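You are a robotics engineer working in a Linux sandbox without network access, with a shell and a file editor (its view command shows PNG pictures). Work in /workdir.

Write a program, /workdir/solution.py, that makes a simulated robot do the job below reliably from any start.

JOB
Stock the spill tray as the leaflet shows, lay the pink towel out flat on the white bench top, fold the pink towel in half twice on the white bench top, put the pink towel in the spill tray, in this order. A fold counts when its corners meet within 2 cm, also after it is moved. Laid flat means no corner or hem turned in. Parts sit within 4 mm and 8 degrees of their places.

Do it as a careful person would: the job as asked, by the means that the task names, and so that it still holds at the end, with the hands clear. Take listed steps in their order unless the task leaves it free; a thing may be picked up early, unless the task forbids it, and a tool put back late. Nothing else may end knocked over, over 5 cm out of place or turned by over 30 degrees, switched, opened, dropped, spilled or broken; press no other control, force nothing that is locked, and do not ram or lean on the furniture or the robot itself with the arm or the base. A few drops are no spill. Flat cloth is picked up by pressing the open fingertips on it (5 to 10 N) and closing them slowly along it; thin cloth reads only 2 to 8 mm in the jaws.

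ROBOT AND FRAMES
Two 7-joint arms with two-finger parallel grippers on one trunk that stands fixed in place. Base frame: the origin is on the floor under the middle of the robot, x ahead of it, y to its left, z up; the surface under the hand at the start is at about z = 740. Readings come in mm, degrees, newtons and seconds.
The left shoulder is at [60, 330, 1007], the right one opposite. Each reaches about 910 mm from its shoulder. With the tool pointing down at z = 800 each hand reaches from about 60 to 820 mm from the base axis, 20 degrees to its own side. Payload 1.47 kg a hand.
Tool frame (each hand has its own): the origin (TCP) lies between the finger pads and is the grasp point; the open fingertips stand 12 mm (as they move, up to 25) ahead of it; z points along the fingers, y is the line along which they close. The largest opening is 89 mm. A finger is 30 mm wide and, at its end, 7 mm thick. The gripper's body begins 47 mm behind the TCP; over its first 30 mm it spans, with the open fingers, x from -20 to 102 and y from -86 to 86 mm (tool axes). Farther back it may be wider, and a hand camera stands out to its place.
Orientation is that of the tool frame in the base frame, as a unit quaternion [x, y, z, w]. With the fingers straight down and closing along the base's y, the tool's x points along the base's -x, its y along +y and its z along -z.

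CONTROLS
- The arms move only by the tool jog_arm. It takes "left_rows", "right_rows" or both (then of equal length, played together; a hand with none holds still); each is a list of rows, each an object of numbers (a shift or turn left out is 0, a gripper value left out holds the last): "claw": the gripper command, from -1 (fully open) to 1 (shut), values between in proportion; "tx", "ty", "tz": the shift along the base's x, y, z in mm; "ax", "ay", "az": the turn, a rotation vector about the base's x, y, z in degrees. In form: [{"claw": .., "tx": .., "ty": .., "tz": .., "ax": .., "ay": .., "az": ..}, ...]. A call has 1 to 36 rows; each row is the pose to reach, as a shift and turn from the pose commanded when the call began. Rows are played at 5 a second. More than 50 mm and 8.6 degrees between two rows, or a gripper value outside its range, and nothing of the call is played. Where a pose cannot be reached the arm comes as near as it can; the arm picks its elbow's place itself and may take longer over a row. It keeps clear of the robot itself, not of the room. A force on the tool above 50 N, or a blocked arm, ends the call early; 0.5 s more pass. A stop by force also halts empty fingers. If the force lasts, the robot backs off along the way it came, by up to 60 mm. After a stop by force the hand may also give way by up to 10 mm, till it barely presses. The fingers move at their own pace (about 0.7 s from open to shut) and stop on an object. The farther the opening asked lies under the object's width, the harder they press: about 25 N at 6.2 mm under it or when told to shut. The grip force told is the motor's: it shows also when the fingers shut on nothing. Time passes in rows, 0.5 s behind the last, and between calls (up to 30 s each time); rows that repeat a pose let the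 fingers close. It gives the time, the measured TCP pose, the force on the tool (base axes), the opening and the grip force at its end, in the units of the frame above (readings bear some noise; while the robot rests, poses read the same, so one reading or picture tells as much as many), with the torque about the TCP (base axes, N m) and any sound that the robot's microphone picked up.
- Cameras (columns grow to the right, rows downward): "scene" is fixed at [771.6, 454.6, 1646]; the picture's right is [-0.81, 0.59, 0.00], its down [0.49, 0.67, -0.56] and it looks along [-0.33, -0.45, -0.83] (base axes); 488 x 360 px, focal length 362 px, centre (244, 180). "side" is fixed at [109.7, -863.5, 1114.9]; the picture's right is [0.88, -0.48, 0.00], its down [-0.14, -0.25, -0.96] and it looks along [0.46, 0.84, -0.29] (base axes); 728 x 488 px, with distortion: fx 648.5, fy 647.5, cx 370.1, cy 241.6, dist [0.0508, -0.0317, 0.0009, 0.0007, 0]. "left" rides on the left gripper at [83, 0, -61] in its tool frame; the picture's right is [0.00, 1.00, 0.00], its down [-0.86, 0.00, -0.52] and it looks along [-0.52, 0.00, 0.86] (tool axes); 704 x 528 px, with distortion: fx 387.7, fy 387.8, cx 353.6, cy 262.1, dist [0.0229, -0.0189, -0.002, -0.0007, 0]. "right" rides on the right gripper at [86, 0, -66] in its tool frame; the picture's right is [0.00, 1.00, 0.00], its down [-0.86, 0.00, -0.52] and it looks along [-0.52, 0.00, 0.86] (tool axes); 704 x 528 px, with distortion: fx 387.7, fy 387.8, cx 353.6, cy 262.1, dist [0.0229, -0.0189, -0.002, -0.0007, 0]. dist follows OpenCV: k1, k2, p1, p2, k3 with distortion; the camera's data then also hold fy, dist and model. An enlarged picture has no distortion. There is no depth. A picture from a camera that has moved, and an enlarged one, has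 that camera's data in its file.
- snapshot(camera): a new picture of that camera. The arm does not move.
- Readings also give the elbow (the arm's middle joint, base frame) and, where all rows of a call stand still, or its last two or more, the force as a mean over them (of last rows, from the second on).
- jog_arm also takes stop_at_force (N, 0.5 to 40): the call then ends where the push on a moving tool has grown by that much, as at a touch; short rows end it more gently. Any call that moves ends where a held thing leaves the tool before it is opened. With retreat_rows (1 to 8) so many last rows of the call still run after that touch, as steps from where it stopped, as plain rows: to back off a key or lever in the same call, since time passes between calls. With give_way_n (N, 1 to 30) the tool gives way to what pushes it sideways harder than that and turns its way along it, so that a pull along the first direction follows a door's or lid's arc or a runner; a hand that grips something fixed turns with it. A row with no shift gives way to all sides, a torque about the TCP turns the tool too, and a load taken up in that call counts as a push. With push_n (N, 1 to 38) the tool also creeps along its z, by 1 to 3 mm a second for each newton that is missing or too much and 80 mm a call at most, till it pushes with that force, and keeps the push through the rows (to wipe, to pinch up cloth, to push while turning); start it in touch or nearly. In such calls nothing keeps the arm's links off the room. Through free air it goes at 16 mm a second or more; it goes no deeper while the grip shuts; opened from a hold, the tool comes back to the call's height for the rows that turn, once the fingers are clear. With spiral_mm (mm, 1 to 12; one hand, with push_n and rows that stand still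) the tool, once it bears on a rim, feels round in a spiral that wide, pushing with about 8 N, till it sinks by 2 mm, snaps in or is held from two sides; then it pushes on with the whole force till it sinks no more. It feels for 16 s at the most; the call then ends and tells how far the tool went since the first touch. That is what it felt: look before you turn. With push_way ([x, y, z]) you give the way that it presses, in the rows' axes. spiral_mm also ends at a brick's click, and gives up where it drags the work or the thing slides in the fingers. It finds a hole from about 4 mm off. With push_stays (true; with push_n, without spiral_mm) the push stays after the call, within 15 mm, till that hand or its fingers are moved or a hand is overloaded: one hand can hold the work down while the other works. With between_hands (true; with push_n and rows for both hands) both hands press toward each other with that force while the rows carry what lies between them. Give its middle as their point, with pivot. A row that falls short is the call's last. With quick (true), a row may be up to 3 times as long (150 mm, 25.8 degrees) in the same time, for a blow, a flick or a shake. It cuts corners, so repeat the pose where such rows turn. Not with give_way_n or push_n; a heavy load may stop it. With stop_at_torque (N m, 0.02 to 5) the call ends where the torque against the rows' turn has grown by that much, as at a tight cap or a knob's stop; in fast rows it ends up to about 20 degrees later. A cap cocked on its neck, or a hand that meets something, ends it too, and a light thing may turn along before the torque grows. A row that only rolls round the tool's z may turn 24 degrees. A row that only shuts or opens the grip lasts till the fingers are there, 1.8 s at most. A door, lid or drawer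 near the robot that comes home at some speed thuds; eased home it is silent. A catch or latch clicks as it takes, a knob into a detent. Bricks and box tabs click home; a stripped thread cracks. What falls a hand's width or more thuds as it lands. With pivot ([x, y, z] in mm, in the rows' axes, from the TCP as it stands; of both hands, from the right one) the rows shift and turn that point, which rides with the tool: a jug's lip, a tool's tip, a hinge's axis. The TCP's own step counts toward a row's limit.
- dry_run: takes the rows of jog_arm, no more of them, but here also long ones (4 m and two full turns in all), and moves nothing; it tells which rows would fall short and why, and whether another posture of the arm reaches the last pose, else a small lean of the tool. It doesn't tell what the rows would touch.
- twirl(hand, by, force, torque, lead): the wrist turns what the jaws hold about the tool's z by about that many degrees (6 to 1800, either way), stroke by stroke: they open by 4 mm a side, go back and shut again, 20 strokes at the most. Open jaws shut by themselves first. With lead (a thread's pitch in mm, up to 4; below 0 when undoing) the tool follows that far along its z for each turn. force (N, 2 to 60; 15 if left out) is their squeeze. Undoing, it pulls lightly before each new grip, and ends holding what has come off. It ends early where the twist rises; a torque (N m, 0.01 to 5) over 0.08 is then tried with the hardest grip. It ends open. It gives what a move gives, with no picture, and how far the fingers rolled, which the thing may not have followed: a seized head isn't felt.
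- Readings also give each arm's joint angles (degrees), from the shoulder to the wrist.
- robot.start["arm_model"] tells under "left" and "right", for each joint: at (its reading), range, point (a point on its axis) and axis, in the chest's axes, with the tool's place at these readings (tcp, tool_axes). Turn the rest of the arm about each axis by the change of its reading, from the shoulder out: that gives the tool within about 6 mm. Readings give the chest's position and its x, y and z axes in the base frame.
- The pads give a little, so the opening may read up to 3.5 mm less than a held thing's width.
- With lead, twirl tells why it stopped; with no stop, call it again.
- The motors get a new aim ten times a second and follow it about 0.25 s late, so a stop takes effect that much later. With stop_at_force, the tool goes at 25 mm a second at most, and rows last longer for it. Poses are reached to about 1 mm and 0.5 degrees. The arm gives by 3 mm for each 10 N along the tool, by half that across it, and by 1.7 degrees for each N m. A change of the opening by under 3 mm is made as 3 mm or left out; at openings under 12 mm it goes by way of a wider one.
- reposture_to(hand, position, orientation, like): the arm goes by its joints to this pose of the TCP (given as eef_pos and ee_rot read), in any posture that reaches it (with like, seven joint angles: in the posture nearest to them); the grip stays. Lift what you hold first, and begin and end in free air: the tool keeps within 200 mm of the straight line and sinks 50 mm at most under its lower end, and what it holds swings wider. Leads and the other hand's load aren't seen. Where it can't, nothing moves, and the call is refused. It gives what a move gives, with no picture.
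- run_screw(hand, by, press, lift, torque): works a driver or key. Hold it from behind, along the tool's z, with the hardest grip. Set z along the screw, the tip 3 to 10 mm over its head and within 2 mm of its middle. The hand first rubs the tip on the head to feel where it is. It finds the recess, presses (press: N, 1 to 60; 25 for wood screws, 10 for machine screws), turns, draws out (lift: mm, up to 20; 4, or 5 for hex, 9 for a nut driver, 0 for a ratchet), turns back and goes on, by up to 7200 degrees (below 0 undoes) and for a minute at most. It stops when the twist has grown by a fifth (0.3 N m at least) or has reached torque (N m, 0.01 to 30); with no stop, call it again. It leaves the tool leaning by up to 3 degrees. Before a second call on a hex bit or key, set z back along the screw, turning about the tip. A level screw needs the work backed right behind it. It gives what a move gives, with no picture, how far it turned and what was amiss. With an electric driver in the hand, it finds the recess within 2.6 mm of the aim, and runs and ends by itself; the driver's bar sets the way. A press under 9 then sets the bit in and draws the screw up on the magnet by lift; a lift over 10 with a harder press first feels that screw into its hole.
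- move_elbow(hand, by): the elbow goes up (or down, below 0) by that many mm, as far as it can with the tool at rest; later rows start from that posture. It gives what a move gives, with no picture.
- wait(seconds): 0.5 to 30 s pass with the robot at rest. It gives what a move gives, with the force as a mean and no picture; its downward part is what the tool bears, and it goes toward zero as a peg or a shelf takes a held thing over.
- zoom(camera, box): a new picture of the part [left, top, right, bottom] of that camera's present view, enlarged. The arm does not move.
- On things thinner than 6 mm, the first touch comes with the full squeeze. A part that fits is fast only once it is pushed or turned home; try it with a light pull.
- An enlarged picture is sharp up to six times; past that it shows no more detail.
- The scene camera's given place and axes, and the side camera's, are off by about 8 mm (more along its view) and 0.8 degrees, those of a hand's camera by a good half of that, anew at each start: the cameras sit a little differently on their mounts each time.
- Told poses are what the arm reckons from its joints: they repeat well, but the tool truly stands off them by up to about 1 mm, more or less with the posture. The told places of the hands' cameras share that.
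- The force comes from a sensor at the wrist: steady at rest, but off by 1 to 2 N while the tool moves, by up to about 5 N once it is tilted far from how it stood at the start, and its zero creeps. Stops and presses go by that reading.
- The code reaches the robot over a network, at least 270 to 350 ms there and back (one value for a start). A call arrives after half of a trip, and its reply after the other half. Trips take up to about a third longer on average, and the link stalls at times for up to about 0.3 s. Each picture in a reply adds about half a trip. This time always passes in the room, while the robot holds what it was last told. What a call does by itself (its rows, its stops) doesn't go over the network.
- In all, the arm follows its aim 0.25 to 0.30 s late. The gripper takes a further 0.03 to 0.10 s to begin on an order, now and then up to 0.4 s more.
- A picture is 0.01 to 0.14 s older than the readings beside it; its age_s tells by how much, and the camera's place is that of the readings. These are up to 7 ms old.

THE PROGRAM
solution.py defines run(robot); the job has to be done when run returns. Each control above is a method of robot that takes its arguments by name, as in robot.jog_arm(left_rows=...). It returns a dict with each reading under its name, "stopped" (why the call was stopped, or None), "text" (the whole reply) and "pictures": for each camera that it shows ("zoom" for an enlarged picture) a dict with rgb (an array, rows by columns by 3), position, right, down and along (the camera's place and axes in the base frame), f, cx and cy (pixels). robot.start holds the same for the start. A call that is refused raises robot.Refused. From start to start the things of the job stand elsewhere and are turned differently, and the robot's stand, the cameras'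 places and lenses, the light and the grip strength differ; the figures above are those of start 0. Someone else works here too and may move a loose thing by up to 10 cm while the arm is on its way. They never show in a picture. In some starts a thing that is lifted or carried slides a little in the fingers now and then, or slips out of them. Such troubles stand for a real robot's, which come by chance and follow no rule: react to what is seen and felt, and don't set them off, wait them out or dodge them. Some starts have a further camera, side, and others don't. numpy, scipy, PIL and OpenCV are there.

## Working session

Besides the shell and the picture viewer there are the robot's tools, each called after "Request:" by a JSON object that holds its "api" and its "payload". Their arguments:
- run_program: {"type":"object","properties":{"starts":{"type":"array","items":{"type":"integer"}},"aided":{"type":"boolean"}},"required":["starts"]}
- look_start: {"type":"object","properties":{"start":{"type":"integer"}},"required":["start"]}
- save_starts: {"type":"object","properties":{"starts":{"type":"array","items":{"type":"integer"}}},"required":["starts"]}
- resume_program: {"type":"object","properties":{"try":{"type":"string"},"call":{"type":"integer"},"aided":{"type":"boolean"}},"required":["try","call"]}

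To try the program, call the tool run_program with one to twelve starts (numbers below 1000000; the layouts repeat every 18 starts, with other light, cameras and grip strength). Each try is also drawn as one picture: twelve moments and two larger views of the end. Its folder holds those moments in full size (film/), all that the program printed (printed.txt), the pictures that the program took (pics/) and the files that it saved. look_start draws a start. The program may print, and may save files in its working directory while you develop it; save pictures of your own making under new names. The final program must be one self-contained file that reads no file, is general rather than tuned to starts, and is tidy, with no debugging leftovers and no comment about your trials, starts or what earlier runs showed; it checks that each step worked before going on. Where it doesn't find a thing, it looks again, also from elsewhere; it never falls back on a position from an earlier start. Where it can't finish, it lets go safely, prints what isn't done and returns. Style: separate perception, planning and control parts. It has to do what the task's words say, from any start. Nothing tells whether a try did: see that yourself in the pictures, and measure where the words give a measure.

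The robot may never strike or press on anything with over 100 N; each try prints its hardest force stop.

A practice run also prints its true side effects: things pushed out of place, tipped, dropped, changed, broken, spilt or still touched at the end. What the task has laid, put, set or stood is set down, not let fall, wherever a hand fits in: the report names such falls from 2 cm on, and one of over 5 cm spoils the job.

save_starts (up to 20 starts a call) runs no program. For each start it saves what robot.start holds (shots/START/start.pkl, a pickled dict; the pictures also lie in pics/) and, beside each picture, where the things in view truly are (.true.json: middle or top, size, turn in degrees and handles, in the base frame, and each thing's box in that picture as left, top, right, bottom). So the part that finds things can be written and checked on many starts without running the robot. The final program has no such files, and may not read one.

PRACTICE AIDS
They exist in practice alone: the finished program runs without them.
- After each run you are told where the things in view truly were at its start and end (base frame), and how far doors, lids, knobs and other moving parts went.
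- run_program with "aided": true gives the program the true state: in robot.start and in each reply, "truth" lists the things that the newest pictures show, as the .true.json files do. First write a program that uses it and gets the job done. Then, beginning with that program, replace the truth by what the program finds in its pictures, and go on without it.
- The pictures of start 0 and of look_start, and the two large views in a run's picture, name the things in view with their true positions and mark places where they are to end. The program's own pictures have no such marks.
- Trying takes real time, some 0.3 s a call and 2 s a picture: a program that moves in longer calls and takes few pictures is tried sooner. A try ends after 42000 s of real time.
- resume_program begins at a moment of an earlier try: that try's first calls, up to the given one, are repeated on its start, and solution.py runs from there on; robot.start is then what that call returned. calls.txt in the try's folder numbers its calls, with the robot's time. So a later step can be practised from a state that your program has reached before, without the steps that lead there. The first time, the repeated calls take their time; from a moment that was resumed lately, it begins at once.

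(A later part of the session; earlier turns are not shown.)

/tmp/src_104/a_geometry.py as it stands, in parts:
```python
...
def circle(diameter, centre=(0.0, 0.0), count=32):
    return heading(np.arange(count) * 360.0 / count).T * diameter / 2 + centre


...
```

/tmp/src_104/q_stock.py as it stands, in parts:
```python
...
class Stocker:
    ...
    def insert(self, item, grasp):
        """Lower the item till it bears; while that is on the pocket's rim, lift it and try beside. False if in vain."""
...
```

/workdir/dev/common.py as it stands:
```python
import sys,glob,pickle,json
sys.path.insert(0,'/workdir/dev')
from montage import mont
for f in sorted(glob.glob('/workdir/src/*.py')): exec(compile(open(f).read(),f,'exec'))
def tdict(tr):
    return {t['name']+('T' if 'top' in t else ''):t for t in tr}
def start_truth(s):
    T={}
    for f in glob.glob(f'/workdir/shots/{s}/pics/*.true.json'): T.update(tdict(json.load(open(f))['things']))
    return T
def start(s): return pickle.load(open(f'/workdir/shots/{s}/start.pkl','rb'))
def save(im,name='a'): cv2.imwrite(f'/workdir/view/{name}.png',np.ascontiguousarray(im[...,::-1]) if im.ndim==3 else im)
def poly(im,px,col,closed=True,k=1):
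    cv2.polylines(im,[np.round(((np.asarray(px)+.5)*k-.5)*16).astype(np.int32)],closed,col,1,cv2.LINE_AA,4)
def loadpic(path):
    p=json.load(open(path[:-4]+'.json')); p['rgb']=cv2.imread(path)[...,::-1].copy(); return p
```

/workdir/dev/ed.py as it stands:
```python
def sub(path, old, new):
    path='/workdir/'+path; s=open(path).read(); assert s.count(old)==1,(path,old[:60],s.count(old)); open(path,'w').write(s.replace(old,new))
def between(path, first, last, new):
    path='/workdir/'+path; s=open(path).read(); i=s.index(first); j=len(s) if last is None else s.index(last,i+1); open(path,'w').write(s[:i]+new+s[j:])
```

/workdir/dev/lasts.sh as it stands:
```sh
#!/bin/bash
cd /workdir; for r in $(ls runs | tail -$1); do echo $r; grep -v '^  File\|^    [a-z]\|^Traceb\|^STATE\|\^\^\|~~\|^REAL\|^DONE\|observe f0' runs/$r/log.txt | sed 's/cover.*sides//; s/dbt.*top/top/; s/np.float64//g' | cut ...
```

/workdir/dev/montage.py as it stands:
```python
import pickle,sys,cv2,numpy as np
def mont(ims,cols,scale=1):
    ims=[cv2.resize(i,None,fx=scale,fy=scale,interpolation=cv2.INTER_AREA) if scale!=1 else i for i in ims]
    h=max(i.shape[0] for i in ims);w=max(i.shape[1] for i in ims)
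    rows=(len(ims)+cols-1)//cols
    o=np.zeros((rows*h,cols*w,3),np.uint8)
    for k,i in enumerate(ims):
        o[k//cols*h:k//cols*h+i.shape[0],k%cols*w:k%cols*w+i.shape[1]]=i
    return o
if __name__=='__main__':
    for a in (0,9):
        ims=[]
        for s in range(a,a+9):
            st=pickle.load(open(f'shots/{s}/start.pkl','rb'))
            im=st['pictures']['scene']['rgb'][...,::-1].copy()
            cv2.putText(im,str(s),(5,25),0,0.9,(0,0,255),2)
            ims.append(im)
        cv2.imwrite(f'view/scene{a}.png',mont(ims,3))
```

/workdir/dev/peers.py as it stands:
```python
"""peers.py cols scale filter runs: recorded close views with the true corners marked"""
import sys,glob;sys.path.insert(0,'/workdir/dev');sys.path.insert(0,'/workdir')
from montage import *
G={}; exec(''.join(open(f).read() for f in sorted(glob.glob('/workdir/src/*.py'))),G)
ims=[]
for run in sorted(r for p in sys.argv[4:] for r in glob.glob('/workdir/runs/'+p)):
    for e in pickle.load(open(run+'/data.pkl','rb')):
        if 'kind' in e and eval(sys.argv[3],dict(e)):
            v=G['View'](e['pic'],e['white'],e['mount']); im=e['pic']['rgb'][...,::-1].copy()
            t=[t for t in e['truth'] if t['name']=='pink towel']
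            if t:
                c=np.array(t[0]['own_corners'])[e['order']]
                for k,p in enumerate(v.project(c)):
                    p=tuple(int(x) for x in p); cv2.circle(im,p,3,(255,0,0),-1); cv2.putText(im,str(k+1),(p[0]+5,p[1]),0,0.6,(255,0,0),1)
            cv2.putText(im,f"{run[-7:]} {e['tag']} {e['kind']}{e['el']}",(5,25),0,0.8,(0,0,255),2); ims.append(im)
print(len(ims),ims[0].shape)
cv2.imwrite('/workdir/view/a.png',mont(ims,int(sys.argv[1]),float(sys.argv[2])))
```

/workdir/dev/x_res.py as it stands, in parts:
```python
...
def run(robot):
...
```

```bash
cd /workdir && python3 - <<'EOF'
import sys; sys.path.insert(0,'dev')
from ed import *
sub('dev/peers.py',"            cv2.putText(im,f\"{run[-7:]}","            im=im[100:430,180:520].copy(); cv2.putText(im,f\"{run[-2:]}")
sub('dev/peers.py',"cv2.circle(im,p,3,","cv2.circle(im,p,2,")
EOF
python3 dev/peers.py 6 0.85 "kind=='tray' and el in (84,40)" '101_*'
```

```text
28 (330, 340, 3)
```

View /workdir/view/a.png

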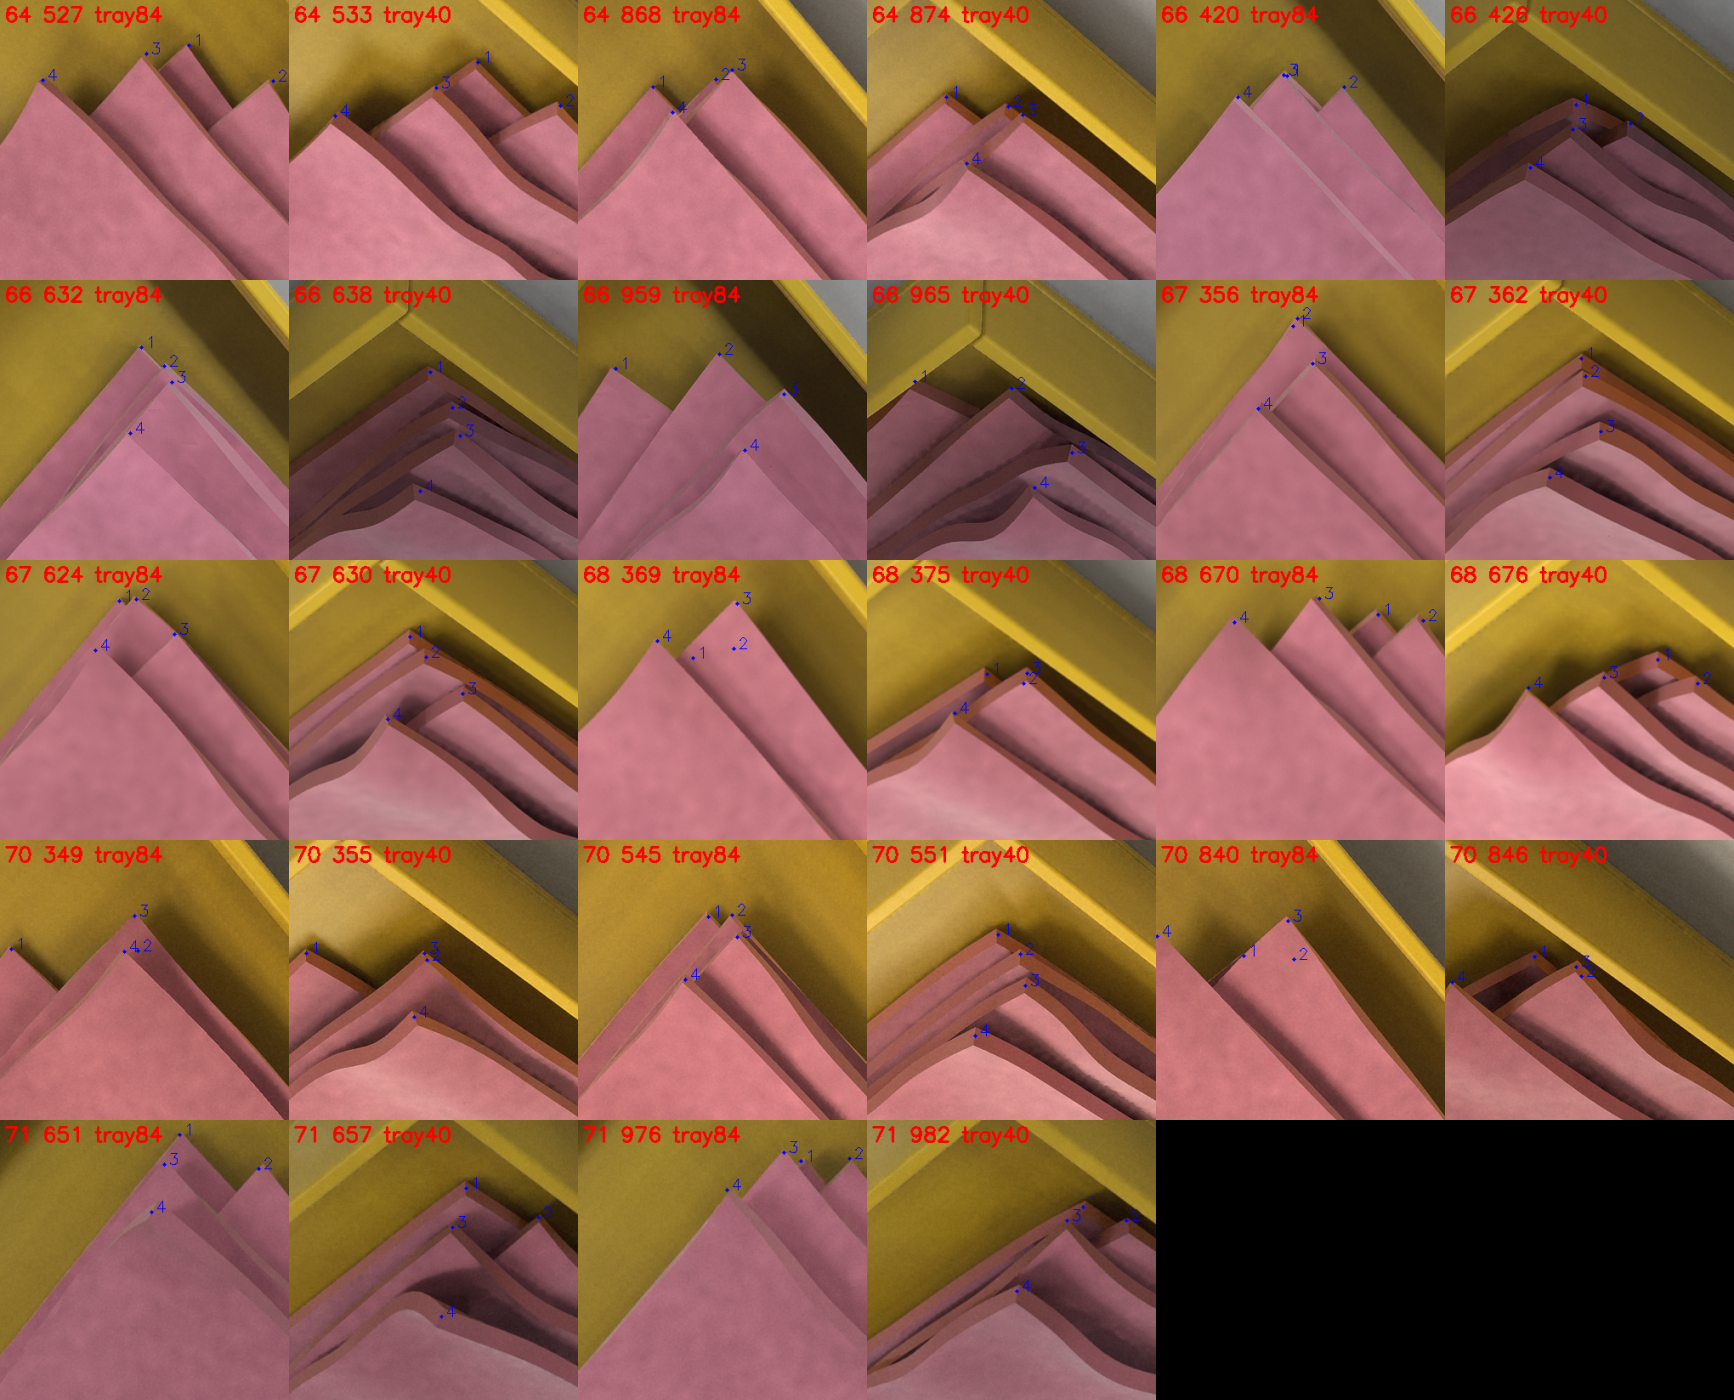

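```bash
cd /workdir && python3 dev/peers.py 6 0.85 "kind=='bench' and el==40" '101_*'; python3 -c "import torch" 2>&1 | tail -1; python3 -c "import sklearn" 2>&1 | tail -1
```

```text
24 (330, 340, 3)
ModuleNotFoundError: No module named 'torch'
ModuleNotFoundError: No module named 'sklearn'
```

View /workdir/view/a.png

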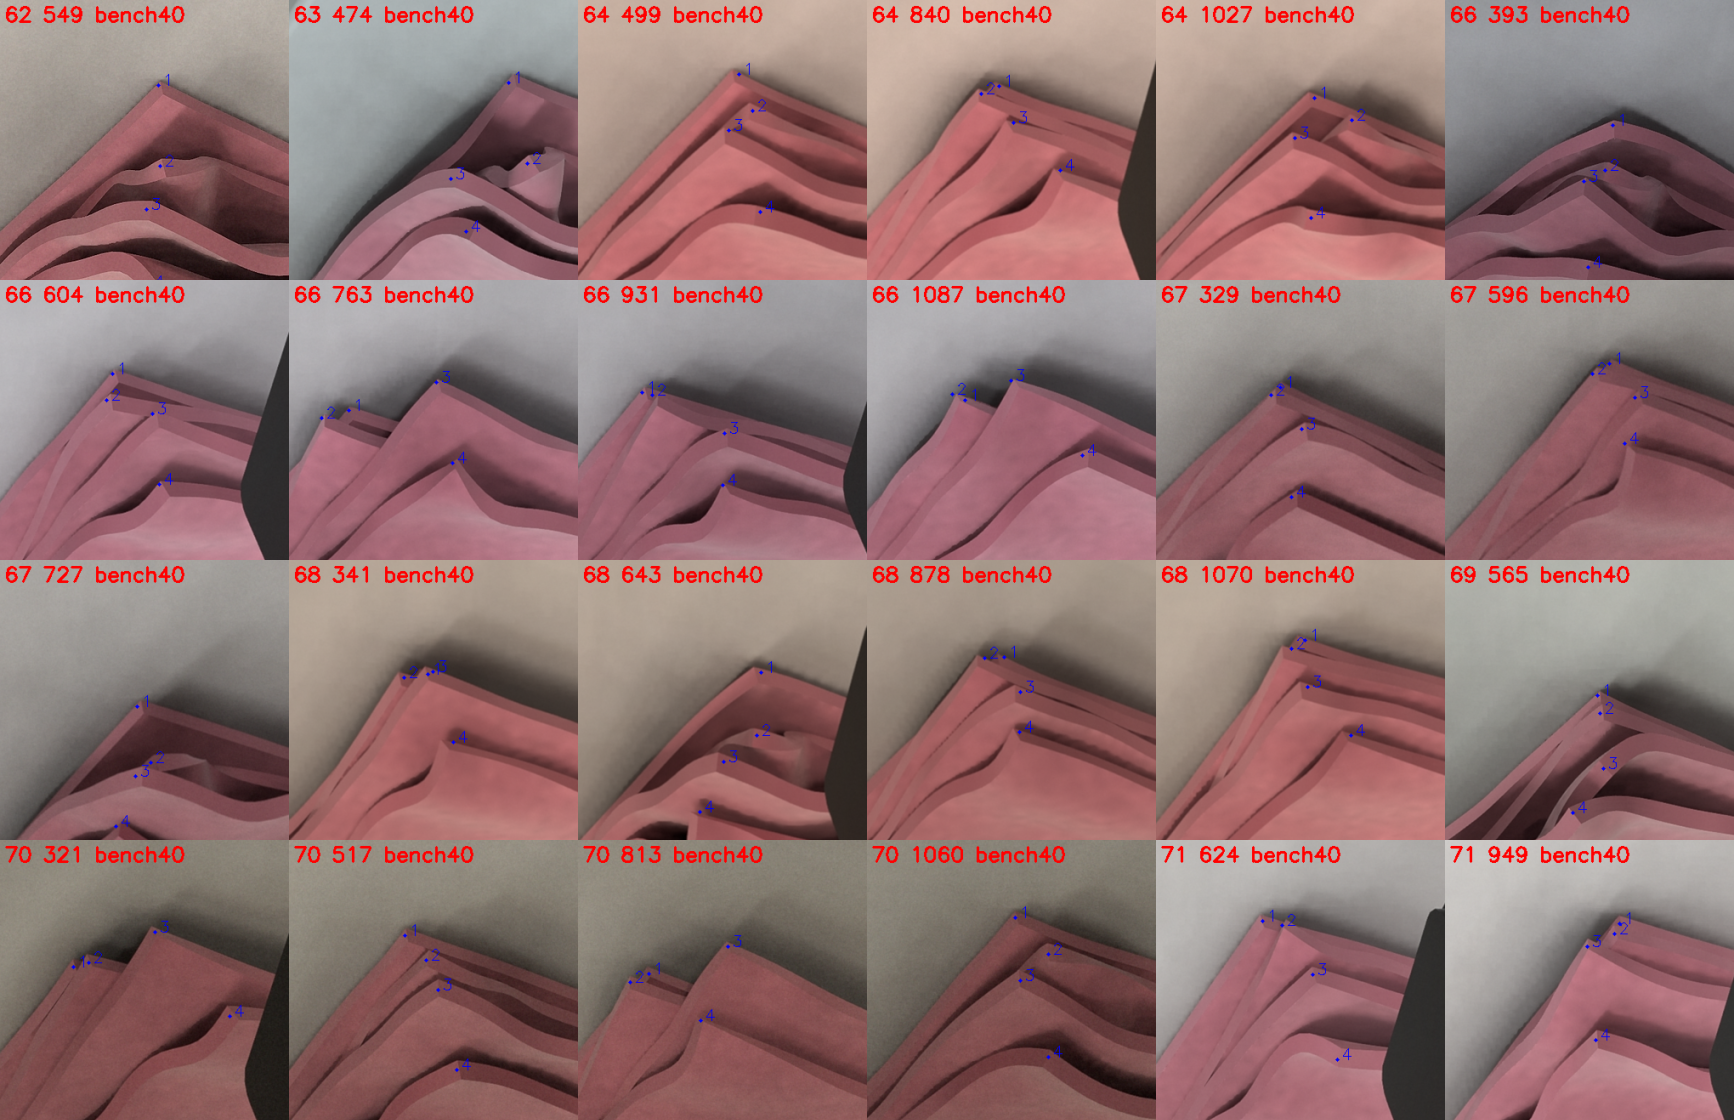

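```bash
cd /workdir && for r in runs/101_start*; do echo "$r front $(grep -h '^mounts' $r/log.txt | awk '{print $(NF-1)}')"; grep -B3 "NO PLAN 0" $r/log.txt | grep observe | sed 's/.*observe f0//; s/mis.*//' ; done; cat dev/fp3.py
```

```text
runs/101_start60 front 218.0
runs/101_start61 front 318.0
 cover 1.02 mid [504 102] ang -88 sides [379 276 370 279] 
 cover 1.02 mid [504  96] ang 89 sides [378 275 378 278] 
 cover 1.01 mid [500  93] ang -89 sides [373 275 373 278] 
runs/101_start62 front 320.0
 cover 1.00 mid [499  93] ang -88 sides [375 271 370 279] 
 cover 1.00 mid [499  98] ang 89 sides [376 273 370 280] 
 cover 1.02 mid [510  90] ang -89 sides [378 276 377 276] 
 cover 1.00 mid [497  92] ang -88 sides [377 275 366 280] 
 cover 1.02 mid [507  84] ang -89 sides [377 278 377 277] 
 cover 1.02 mid [506  87] ang -89 sides [379 277 377 276] 
 cover 1.00 mid [501  82] ang -88 sides [374 271 376 279] 
 cover 1.01 mid [495  99] ang 89 sides [377 275 370 281] 
 cover 1.02 mid [511  86] ang -88 sides [374 278 378 279] 
runs/101_start63 front 318.0
 cover 1.02 mid [507  89] ang 89 sides [378 273 376 276] 
 cover 1.01 mid [502  94] ang -87 sides [378 272 367 278] 
 cover 1.01 mid [503  86] ang 89 sides [376 275 375 275] 
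runs/101_start64 front 318.0
 cover 1.00 mid [502  83] ang -88 sides [372 274 371 279] 
 cover 1.02 mid [506  89] ang -88 sides [378 274 375 279] 
 cover 1.01 mid [508 100] ang -88 sides [378 270 374 278] 
 cover 1.02 mid [508  92] ang -88 sides [379 274 375 277] 
runs/101_start65 front 218.0
runs/101_start66 front 220.0
runs/101_start67 front 218.0
runs/101_start68 front 268.0
 cover 1.01 mid [508 109] ang -85 sides [379 273 369 277] 
runs/101_start69 front 318.0
 cover 1.00 mid [502  96] ang -89 sides [376 273 371 280] 
 cover 1.01 mid [507  94] ang -88 sides [373 274 380 280] 
runs/101_start70 front 220.0
runs/101_start71 front 218.0
 cover 1.00 mid [460 182] ang -88 sides [374 271 373 279] 
src=open('/workdir/dev/fp.py').read(); exec(src[:src.index("if __name__")])
for k in sorted(S):
    room=Room(world_of(S[k])); out=[]
    for ang in (-12,-6,0,6,12):
        cl=fake((137,376),(437-ang*.7,215-ang*2),ang); res=''
        for st,go,dr in foldings(room,cl):
            way=go['left'].way; end=np.array([437-ang*.7,215-ang*2])+188*way+dr
            pk=fake((137,183),end-91*way,ang); p=into_tray(room,pk,-way)
            res+='-' if p is None else '%+d'%round((p[1].pos[:2]-room.world.tray.to_base(WELL_CENTRE))@across(p[1].way))
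            if p: res+='@%d'%end[1]; break
        out.append(res or 'none')
    print('%2d'%k,*out)
```

```bash
cd /workdir && grep -v "smooth\|press\|lower_edge\|release\|follow_edge" runs/101_start61/log.txt | sed -n '/TOWEL/,$p' | sed 's/sides.*dbt/dbt/; s/| open.*//; s/np.float64//g' | cut -c1-110 | head -90
```

```text
TOWEL from 181
  [186 t382] observe f0 cover 0.34 mid [507  16] ang 14 dbt 4.0 
  [191] take {'left': '2@18'} {'l': 4.7}
  [197 t419] shake_out 
  [200 t424] observe f0 cover 0.43 mid [479 226] ang -7 dbt 1.0 
  [208] take {'left': '2@10', 'right': '0@18'} {'l': 4.4, 'r': 4.7}
  [221 t469] stretch ('span', 424, 'side', -1.0)
  [231 t495] observe f0 cover 0.59 mid [467 212] ang -3 dbt 0.0 
  [239] take {'left': '3@18', 'right': '0@20'} {'l': 5.7, 'r': 4.4}
  [241 t537] stretch ('span', 243, 'side', 1.0)
  [251 t566] observe f0 cover 1.02 mid [504 102] ang -88 dbt 0.6 
PAR 1 {'p': 'A', 's': 1}
  NO PLAN 0
  [259] take {'left': '1@16', 'right': '0@18'} {'l': 4.4, 'r': 6.5}
  [264 t604] stretch ('span', 350, 'side', -1.0)
  [274 t630] observe f0 cover 0.97 mid [495 203] ang 1 dbt 2.3 
  [282] take {'left': '1@16', 'right': '0@16'} {'l': 4.7, 'r': 6.5}
  [286 t665] stretch ('span', 343, 'side', -1.0)
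  [296 t691] observe f0 cover 0.97 mid [504 208] ang 3 dbt 0.3 
  [304] take {'left': '3@19', 'right': '0@16'} {'l': 3.9, 'r': 6.5}
  [306 t720] stretch ('span', 243, 'side', 1.0)
  [316 t751] observe f0 cover 1.02 mid [504  96] ang 89 dbt 0.0 
PAR 2 {'p': 'B', 's': 0}
  NO PLAN 0
  [324] take {'left': '1@16', 'right': '0@17'} {'l': 4.4, 'r': 6.8}
  [325] stopped: stopped in row 25 (left hand): the held thing left the tool; the commanded pose is now the
  [325] carry LOST {'l': (0.0, array([ 459.,  280., 1151.]), array([ 470.,  286., 1160.])), 'r': (6.0, array([
  MISHAP  carry
  [333 t807] recover 
  [337 t816] observe f0 cover 0.41 mid [468 156] ang -25 dbt 0.0 
  [345] take {'left': '0@19', 'right': '2@67'} {'l': 7.5, 'r': 5.7}
  [363 t876] stretch ('span', 348, 'side', -1.0)
  [373 t901] observe f0 cover 0.67 mid [463 210] ang -26 dbt 1.6 
  [381] take {'left': '3@20', 'right': '2@18'} {'l': 5.2, 'r': 6.8}
  [385 t938] stretch ('span', 339, 'side', 1.0)
  [386] stopped: stopped in row 3 (left hand): the held thing left the tool; the commanded pose is now the 
  [386] carry LOST {'l': (0.0, array([ 430.,  328., 1147.]), array([278., 385., 973.])), 'r': (6.5, array([ 43
  MISHAP  carry
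  [394 t963] recover 
  [398 t971] observe f0 cover 0.41 mid [429 153] ang -4 dbt 3.3 
  [406] take {'left': '2@16', 'right': '0@19'} {'l': 4.4, 'r': 6.0}
  [421 t1025] stretch ('span', 442, 'side', -1.0)
  [433 t1053] observe f0 cover 0.50 mid [442 195] ang 1 dbt 0.0 
  MISHAP  check_place
  [443 t1078] recover 
  [445 t1080] observe f0 cover 0.50 mid [442 194] ang 0 dbt 0.0 
  MISHAP  check_place
  [455 t1102] recover 
  [457 t1104] observe f0 cover 0.50 mid [442 194] ang 1 dbt 0.0 
  MISHAP  check_place
  [467 t1128] recover 
  [469 t1131] observe f0 cover 0.50 mid [442 194] ang 0 dbt 0.0 
  [474] take {'left': '0@9'} {'l': 4.4}
  [480 t1170] shake_out 
  [483 t1176] observe f0 cover 0.55 mid [475 236] ang 10 dbt 1.8 
  [491] take {'left': '0@16', 'right': '2@11'} {'l': 4.4, 'r': 9.1}
  [505 t1224] stretch ('span', 433, 'side', -1.0)
  [515 t1249] observe f0 cover 0.56 mid [442 207] ang -4 dbt 3.0 
  [523] take {'left': '0@9', 'right': '2@9'} {'l': 3.9, 'r': 7.3}
  [538 t1301] stretch ('span', 442, 'side', -1.0)
  [548 t1326] observe f0 cover 0.56 mid [444 210] ang 1 dbt 4.0 
  [556] take {'left': '0@11', 'right': '2@3'} {'l': 3.9, 'r': 7.3}
  [571 t1374] stretch ('span', 442, 'side', -1.0)
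  [581 t1400] observe f0 cover 0.56 mid [446 208] ang 2 dbt 4.1 
  [589] take {'left': '0@8', 'right': '2@2'} {'l': 4.4, 'r': 7.3}
  [603 t1460] stretch ('span', 433, 'side', -1.0)
  [613 t1486] observe f0 cover 0.56 mid [452 209] ang 2 dbt 4.6 
  [618] take {'left': '0@11'} {'l': 3.9}
  [623 t1532] shake_out 
  [628 t1539] observe f0 cover 0.46 mid [457 148] ang -9 dbt 1.7 
  [636] take {'left': '0@12', 'right': '2@18'} {'l': 4.7, 'r': 3.6}
  [651 t1591] stretch ('span', 442, 'side', -1.0)
  [661 t1617] observe f0 cover 0.59 mid [447 218] ang -1 dbt 3.0 
  [669] take {'left': '0@20', 'right': '2@19'} {'l': 6.5, 'r': 7.3}
  [682 t1673] stretch ('span', 424, 'side', -1.0)
  [692 t1698] observe f0 cover 0.59 mid [446 227] ang 0 dbt 3.9 
  [700] take {'left': '0@21', 'right': '2@17'} {'l': 7.3, 'r': 6.5}
  [715 t1756] stretch ('span', 442, 'side', -1.0)
  [725 t1781] observe f0 cover 0.60 mid [446 233] ang 0 dbt 1.6 
  [733] take {'left': '3@19', 'right': '2@18'} {'l': 4.4, 'r': 7.3}
  [736 t1815] stretch ('span', 334, 'side', 1.0)
  [748 t1844] observe f0 cover 0.63 mid [551 269] ang -6 dbt 0.0 
  [753] take {'left': '0@16'} {'l': 7.3}
  [759 t1887] shake_out 
  [762 t1892] observe f0 cover 0.43 mid [464 182] ang -16 dbt 2.8 
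  [770] take {'left': '0@17', 'right': '2@17'} {'l': 4.4, 'r': 6.0}
  [785 t1942] stretch ('span', 442, 'side', -1.0)
  [795 t1967] observe f0 cover 0.50 mid [446 203] ang 1 dbt 3.4 
  [803] take {'left': '1@20', 'right': '2@16'} {'l': 4.4, 'r': 4.7}
  [806 t2000] stretch ('span', 227, 'side', 1.0)
```

```bash
cd /workdir && cat /tmp/q2.py; python3 /tmp/q2.py | cut -c1-200 | head -40; cat dev/fp.py
```

```text
import re,sys,glob,pickle
import numpy as np
R=[]
for run in sorted(glob.glob('/workdir/runs/'+sys.argv[1])):
    D=None
    for part in open(run+'/log.txt').read().split('] observe f1')[1:]:
        part=part[:1500]
        if 'after release' not in part: continue
        D=D or {d['tag']:d for d in pickle.load(open(run+'/data.pkl','rb'))}
        g=lambda k:np.array(eval(re.search(k+r"(\[\[.*?\]\])",part)[1]))
        fe=g(r"follow_edge .*?'"); a=g('after release '); n=re.search(r'\[(\d+) t\d+\] follow_edge',part)[1]
        d=D[n]; c=np.array([t for t in d['truth'] if t['name']=='pink towel'][0]['own_corners']); L1=c[np.argmin(c[:,2])]
        ang=int(re.search(r'ang (\S+)',part)[1]); way=np.array([-np.sin(np.radians(ang)),np.cos(np.radians(ang))])
        dist=(L1[:2]-d['reading']['right_eef_pos'][:2])@way
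        R.append((run[-2:],n,ang,round(dist),a[2,0],a[3,0],d['reading']['left_opening'],d['reading']['right_opening'],int(L1[1])))
for r in sorted(R,key=lambda r:r[3]): print(*r)
"""fold plans on synthetic towels in every layout"""
exec(open('/workdir/dev/common.py').read())
import re
S={}
for f in glob.glob('/workdir/runs/07[03]_*/log.txt')+glob.glob('/workdir/runs/048_*/log.txt'):
    m=re.search(r'^STATE (.*)',open(f).read(),re.M)
    if m: S[int(f.split('start')[1].split('/')[0])%18]=eval(m[1])
def world_of(s): return World(Place(np.array(s[0][:2]),s[0][2]),Place(np.array(s[1][:2]),s[1][2]),s[2],None,{},list(KIT))
def fake(size,centre,ang=0):
    c=rectangle(size); pts=np.vstack([np.linspace(a,b,int(norm(b-a)/2),endpoint=False) for a,b in zip(c,np.roll(c,-1,0))])
    return Cloth(pts@turn2(ang).T+centre,np.ones(len(pts),bool),None)
if __name__=='__main__':
  for k in sorted(S):
    room=Room(world_of(S[k])); fx=room.world.front_x; out=[]
    for y in range(110,330,20):
      ok=[0,0,0]
      for ang in (-3,0,3):
        x=632+17-138
        a=folding(room,fake((276,376),(x,y),ang),FOLDS[0]); x2=FOLDS[0].meeting-69
        b=folding(room,fake((138,376),(x2,y),ang),FOLDS[1])
        c=into_tray(room,fake((138,190),(x2,FOLDS[1].meeting-95),ang),np.array([0,-1.]))
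        ok=[o+(p is not None) for o,p in zip(ok,(a,b,c))]
      out.append('%d%d%d'%tuple(ok))
    print('%2d'%k,int(fx),round(room.folding_y),*out)
  print('          ',*range(110,330,20))Traceback (most recent call last):
  File "/tmp/q2.py", line 4, in <module>
    for run in sorted(glob.glob('/workdir/runs/'+sys.argv[1])):
                                                 ~~~~~~~~^^^
IndexError: list index out of range
```

```bash
cd /workdir && python3 /tmp/q2.py '101_*'; grep -A6 "observe f1" runs/101_start70/log.txt | sed 's/np.float64//g' | cut -c1-220 | head -16
```

```text
69 541 -5 149 33 27 8.1 8.4 258
66 1063 3 151 43 42 7.3 6.4 268
68 1046 -2 151 22 17 9.9 5.5 269
70 297 7 151 45 42 7.7 8.3 268
66 907 5 153 38 26 8.1 6.4 269
68 317 0 154 34 24 8.1 6.7 269
64 1003 -7 156 27 21 8.0 7.3 264
66 580 6 156 33 21 8.4 7.6 272
66 739 4 156 57 45 8.7 8.4 270
67 305 -7 156 32 14 7.3 7.3 270
70 791 5 156 55 37 7.7 6.7 270
71 600 4 156 29 18 9.9 7.1 269
71 925 -1 156 22 8 10.4 6.9 264
64 816 3 157 37 35 8.0 6.6 272
67 572 -2 157 26 17 10.1 6.7 272
67 703 0 157 33 12 7.3 7.3 261
70 1036 -5 159 24 15 9.9 6.7 266
68 854 -4 160 35 27 7.2 6.4 247
66 368 2 161 24 15 10.4 7.3 265
64 475 -6 162 30 22 8.0 6.6 271
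70 493 -3 162 31 16 7.7 9.9 272
63 450 -5 163 17 9 10.5 7.6 269
68 619 3 164 28 10 9.9 10.7 275
62 525 -5 166 25 13 8.1 8.4 274
  [276 t626] observe f1 cover 0.50 mid [476 211] ang 7 sides [370 146 376 135] mis [ 8 12  6] dbt 0.4 | open 0.52 top 757  REL [[23, 12], [2, 7]]
  [294] take {'left': '1@99', 'right': '1@20'} {'l': 8.0, 'r': 9.6}
  [297 t675] follow_edge ({'l': [21.0, -112.0], 'r': [21.0, -109.0]}, '[[21,31,0],[28,32,5],[-131,33,195],[-140,9,154]]')
  [298] before release [[21,31,0],[28,32,5],[-22,26,46],[-44,3,21]] [2. 0. 1.]
  [300] after release [[21,31,0],[28,32,5],[45,25,7],[42,7,23]]
  [307 t702] observe f2 cover 0.26 mid [482 209] ang 8 sides [181 141 185 138] mis [3 8 8] dbt 6.2 | open 0.28 top 770  REL [[7, 1], [24, -6], [21, -24]] z[0, 5, 7, 23] max 31
  [311 t709] fit_tray 0.7
--
  [482 t1143] observe f1 cover 0.49 mid [443 235] ang -3 sides [381 133 369 140] mis [ 7 12  3] dbt 1.4 | open 0.51 top 757  REL [[14, 13], [-2, 3]]
  [490] take {'left': '0@102', 'right': '0@20'} {'l': 8.8, 'r': 10.4}
  [493 t1169] follow_edge ({'l': [-18.0, -148.0], 'r': [-19.0, -146.0]}, '[[27,29,1],[31,27,11],[-135,17,196],[-136,4,171]]')
  [494] before release [[27,30,1],[31,28,11],[-22,26,47],[-29,12,22]] [2. 0. 1.]
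  [496] after release [[26,30,0],[31,28,10],[31,26,18],[16,10,24]]
  [503 t1195] observe f2 cover 0.24 mid [434 180] ang 0 sides [190 139 175 136] mis [8 2 2] dbt 1.2 | open 0.26 top 774  REL [[4, -2], [4, -4], [-11, -20]] z[0, 10, 18, 24] max 23
  [507 t1203] fit_tray 0.69
--
```

```bash
cd /workdir && python3 dev/ft.py '101_*' | grep " a-\?[0-9]" | sed 's/ sc.*//' | cut -c1-120; grep -B7 "observe f1" runs/101_start70/log.txt | sed 's/np.float64//g' | cut -c1-150 | sed -n 10,26p
```

```text
62@495 A0 4.9/4.1 a-5 [10,14|2,-4] 9.9/10.4 [-5,0|-10,1|-22,-8] M23 d-5
63@421 A1 4.9/3.5 a-5 [11,16|2,-3] 10.8/8.9 [-2,0|-14,13|-21,4] M21 d3
64@445 A1 5.9/3.5 a-6 [13,15|-1,-1] 8.8/7.7 [0,-2|-4,3|-13,-12] M17 d-6
64@973 A0 5.9/4.5 a-7 [13,18|-2,2] 9.1/8.0 [7,-4|-1,8|-7,1] M14 d1
66@328 A0 4.8/3.9 a2 [15,15|0,2] 10.9/8.1 [-2,1|-4,6|-13,-5] M14 d4
66@709 A0 3.9/4.8 a4 [11,13|9,-2] 9.5/9.2 [0,9|26,-7|14,-17] M30 d13
66@877 A0 3.6/5.9 a5 [9,14|1,6] 9.2/7.6 [5,2|12,-11|0,-17] M19 d18
67@265 A1 6.4/3.9 a-7 [15,16|5,4] 8.4/8.4 [2,5|6,0|-11,-12] M21 d-7
67@674 A1 4.8/5.6 a0 [18,18|2,-2] 8.1/8.1 [1,0|6,10|-15,1] M22 d19
67@943 A1 4.8/5.3 a-4 [15,17|5,-1] REJEC
68@590 A1 6.1/3.5 a3 [14,14|6,-9] 10.4/10.7 [-5,3|-8,13|-26,8] M26 d9
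70@463 A1 4.8/4.0 a-3 [14,13|-2,3] 8.8/10.4 [4,-2|4,-4|-11,-20] M23 d15
70@761 A0 4.8/4.8 a5 [8,12|7,0] 9.1/8.3 [1,7|22,-7|5,-9] M25 d17
70@1006 A1 6.4/3.5 a-5 [12,16|-3,1] 10.4/8.0 [3,-5|-3,0|-12,-13] M17 d-8
71@570 A0 4.1/6.9 a4 [14,15|-2,5] 10.8/8.0 [4,-2|2,-8|-8,-17] M19 d8
71@896 A0 6.4/4.1 a-1 [10,17|5,0] 11.2/8.4 [1,4|-3,10|-17,2] M18 d-1
64@788 B0 4.5/4.9 a3 [20,16|7,0] 10.1/7.3 [0,7|2,1|0,-11] M18 d3
66@552 B1 3.9/6.4 a6 [15,11|4,-1] 9.5/8.7 [-1,4|5,-4|-7,-10] M15 d18
66@1035 B0 4.5/5.9 a3 [19,14|7,4] 8.1/8.1 [3,7|17,0|16,-17] M26 d-6
67@544 B1 6.4/4.5 a-2 [9,14|7,1] 10.4/8.1 [0,6|3,-3|-6,-5] M12 d-5
68@279 B0 6.1/4.1 a0 [15,11|9,1] 9.3/7.5 [1,9|10,8|0,-3] M14 d4
68@826 B0 6.1/4.3 a-4 [12,14|8,1] 8.4/7.2 [1,7|5,2|-3,-2] M9 d-6
68@1018 B0 6.4/4.3 a-2 [16,14|5,0] 10.7/7.2 [0,5|-1,2|-6,-13] M19 d1
69@513 B1 5.9/5.3 a-5 [-21,17|4,1] 8.1/8.7 [2,2|3,5|-4,11] M11 d-4
70@259 B0 4.5/6.1 a7 [23,12|2,7] 8.0/9.6 [7,1|24,-6|21,-24] M31 d-4
  [455 t1077] observe f0 cover 1.00 mid [455 106] ang 88 sides [376 271 370 278] mis [6 6 2] dbt 0.0 | open 0.99 top 748 z[0, 0, 0, 1] d01,12,23,30,02
PAR 2 {'p': 'A', 's': 1}
  [463] take {'left': '2@17', 'right': '3@16'} {'l': 4.8, 'r': 4.0}
  [467 t1109] stretch ('span', 339, 'side', -1.0)
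  [471 t1120] lower_edge (2, [-9, 25], -7, 'seen-true', [[-4, -2], [-4, 1]])
  [474 t1122] lower_edge (2, [3, 3], -6, 'seen-true', [[-4, -2], [-3, -0]])
  [477] smooth [4.5, 3.5] {'l':[[-14,17,-18],[-32,11,-21]],'r':[[-11,-8,-10],[-23,-17,-22]]}
  [482 t1143] observe f1 cover 0.49 mid [443 235] ang -3 sides [381 133 369 140] mis [ 7 12  3] dbt 1.4 | open 0.51 top 757  REL [[14, 13], [-2, 3]]
--
  [753 t1850] observe f0 cover 1.02 mid [464  98] ang 88 sides [379 275 376 278] mis [3 4 2] dbt 0.0 | open 1.00 top 747 z[3, 4, 1, 0] d01,12,23,30,02
PAR 3 {'p': 'A', 's': 0}
  [761] take {'left': '1@16', 'right': '0@17'} {'l': 4.8, 'r': 4.8}
  [765 t1888] stretch ('span', 340, 'side', -1.0)
  [769 t1899] lower_edge (2, [-10, -31], 8, 'seen-true', [[-3, -2], [-4, -1]])
  [772 t1901] lower_edge (2, [0, -0], 8, 'seen-true', [[-3, -2], [-3, -2]])
  [775] smooth [4.5, 4.5] {'l':[[-14,11,-19],[-40,8,-21]],'r':[[-10,-12,-12],[-40,-16,-12]]}
  [780 t1921] observe f1 cover 0.49 mid [425 192] ang 5 sides [370 141 380 135] mis [ 6 16  0] dbt 2.1 | open 0.51 top 764  REL [[8, 12], [7, 0]]
```

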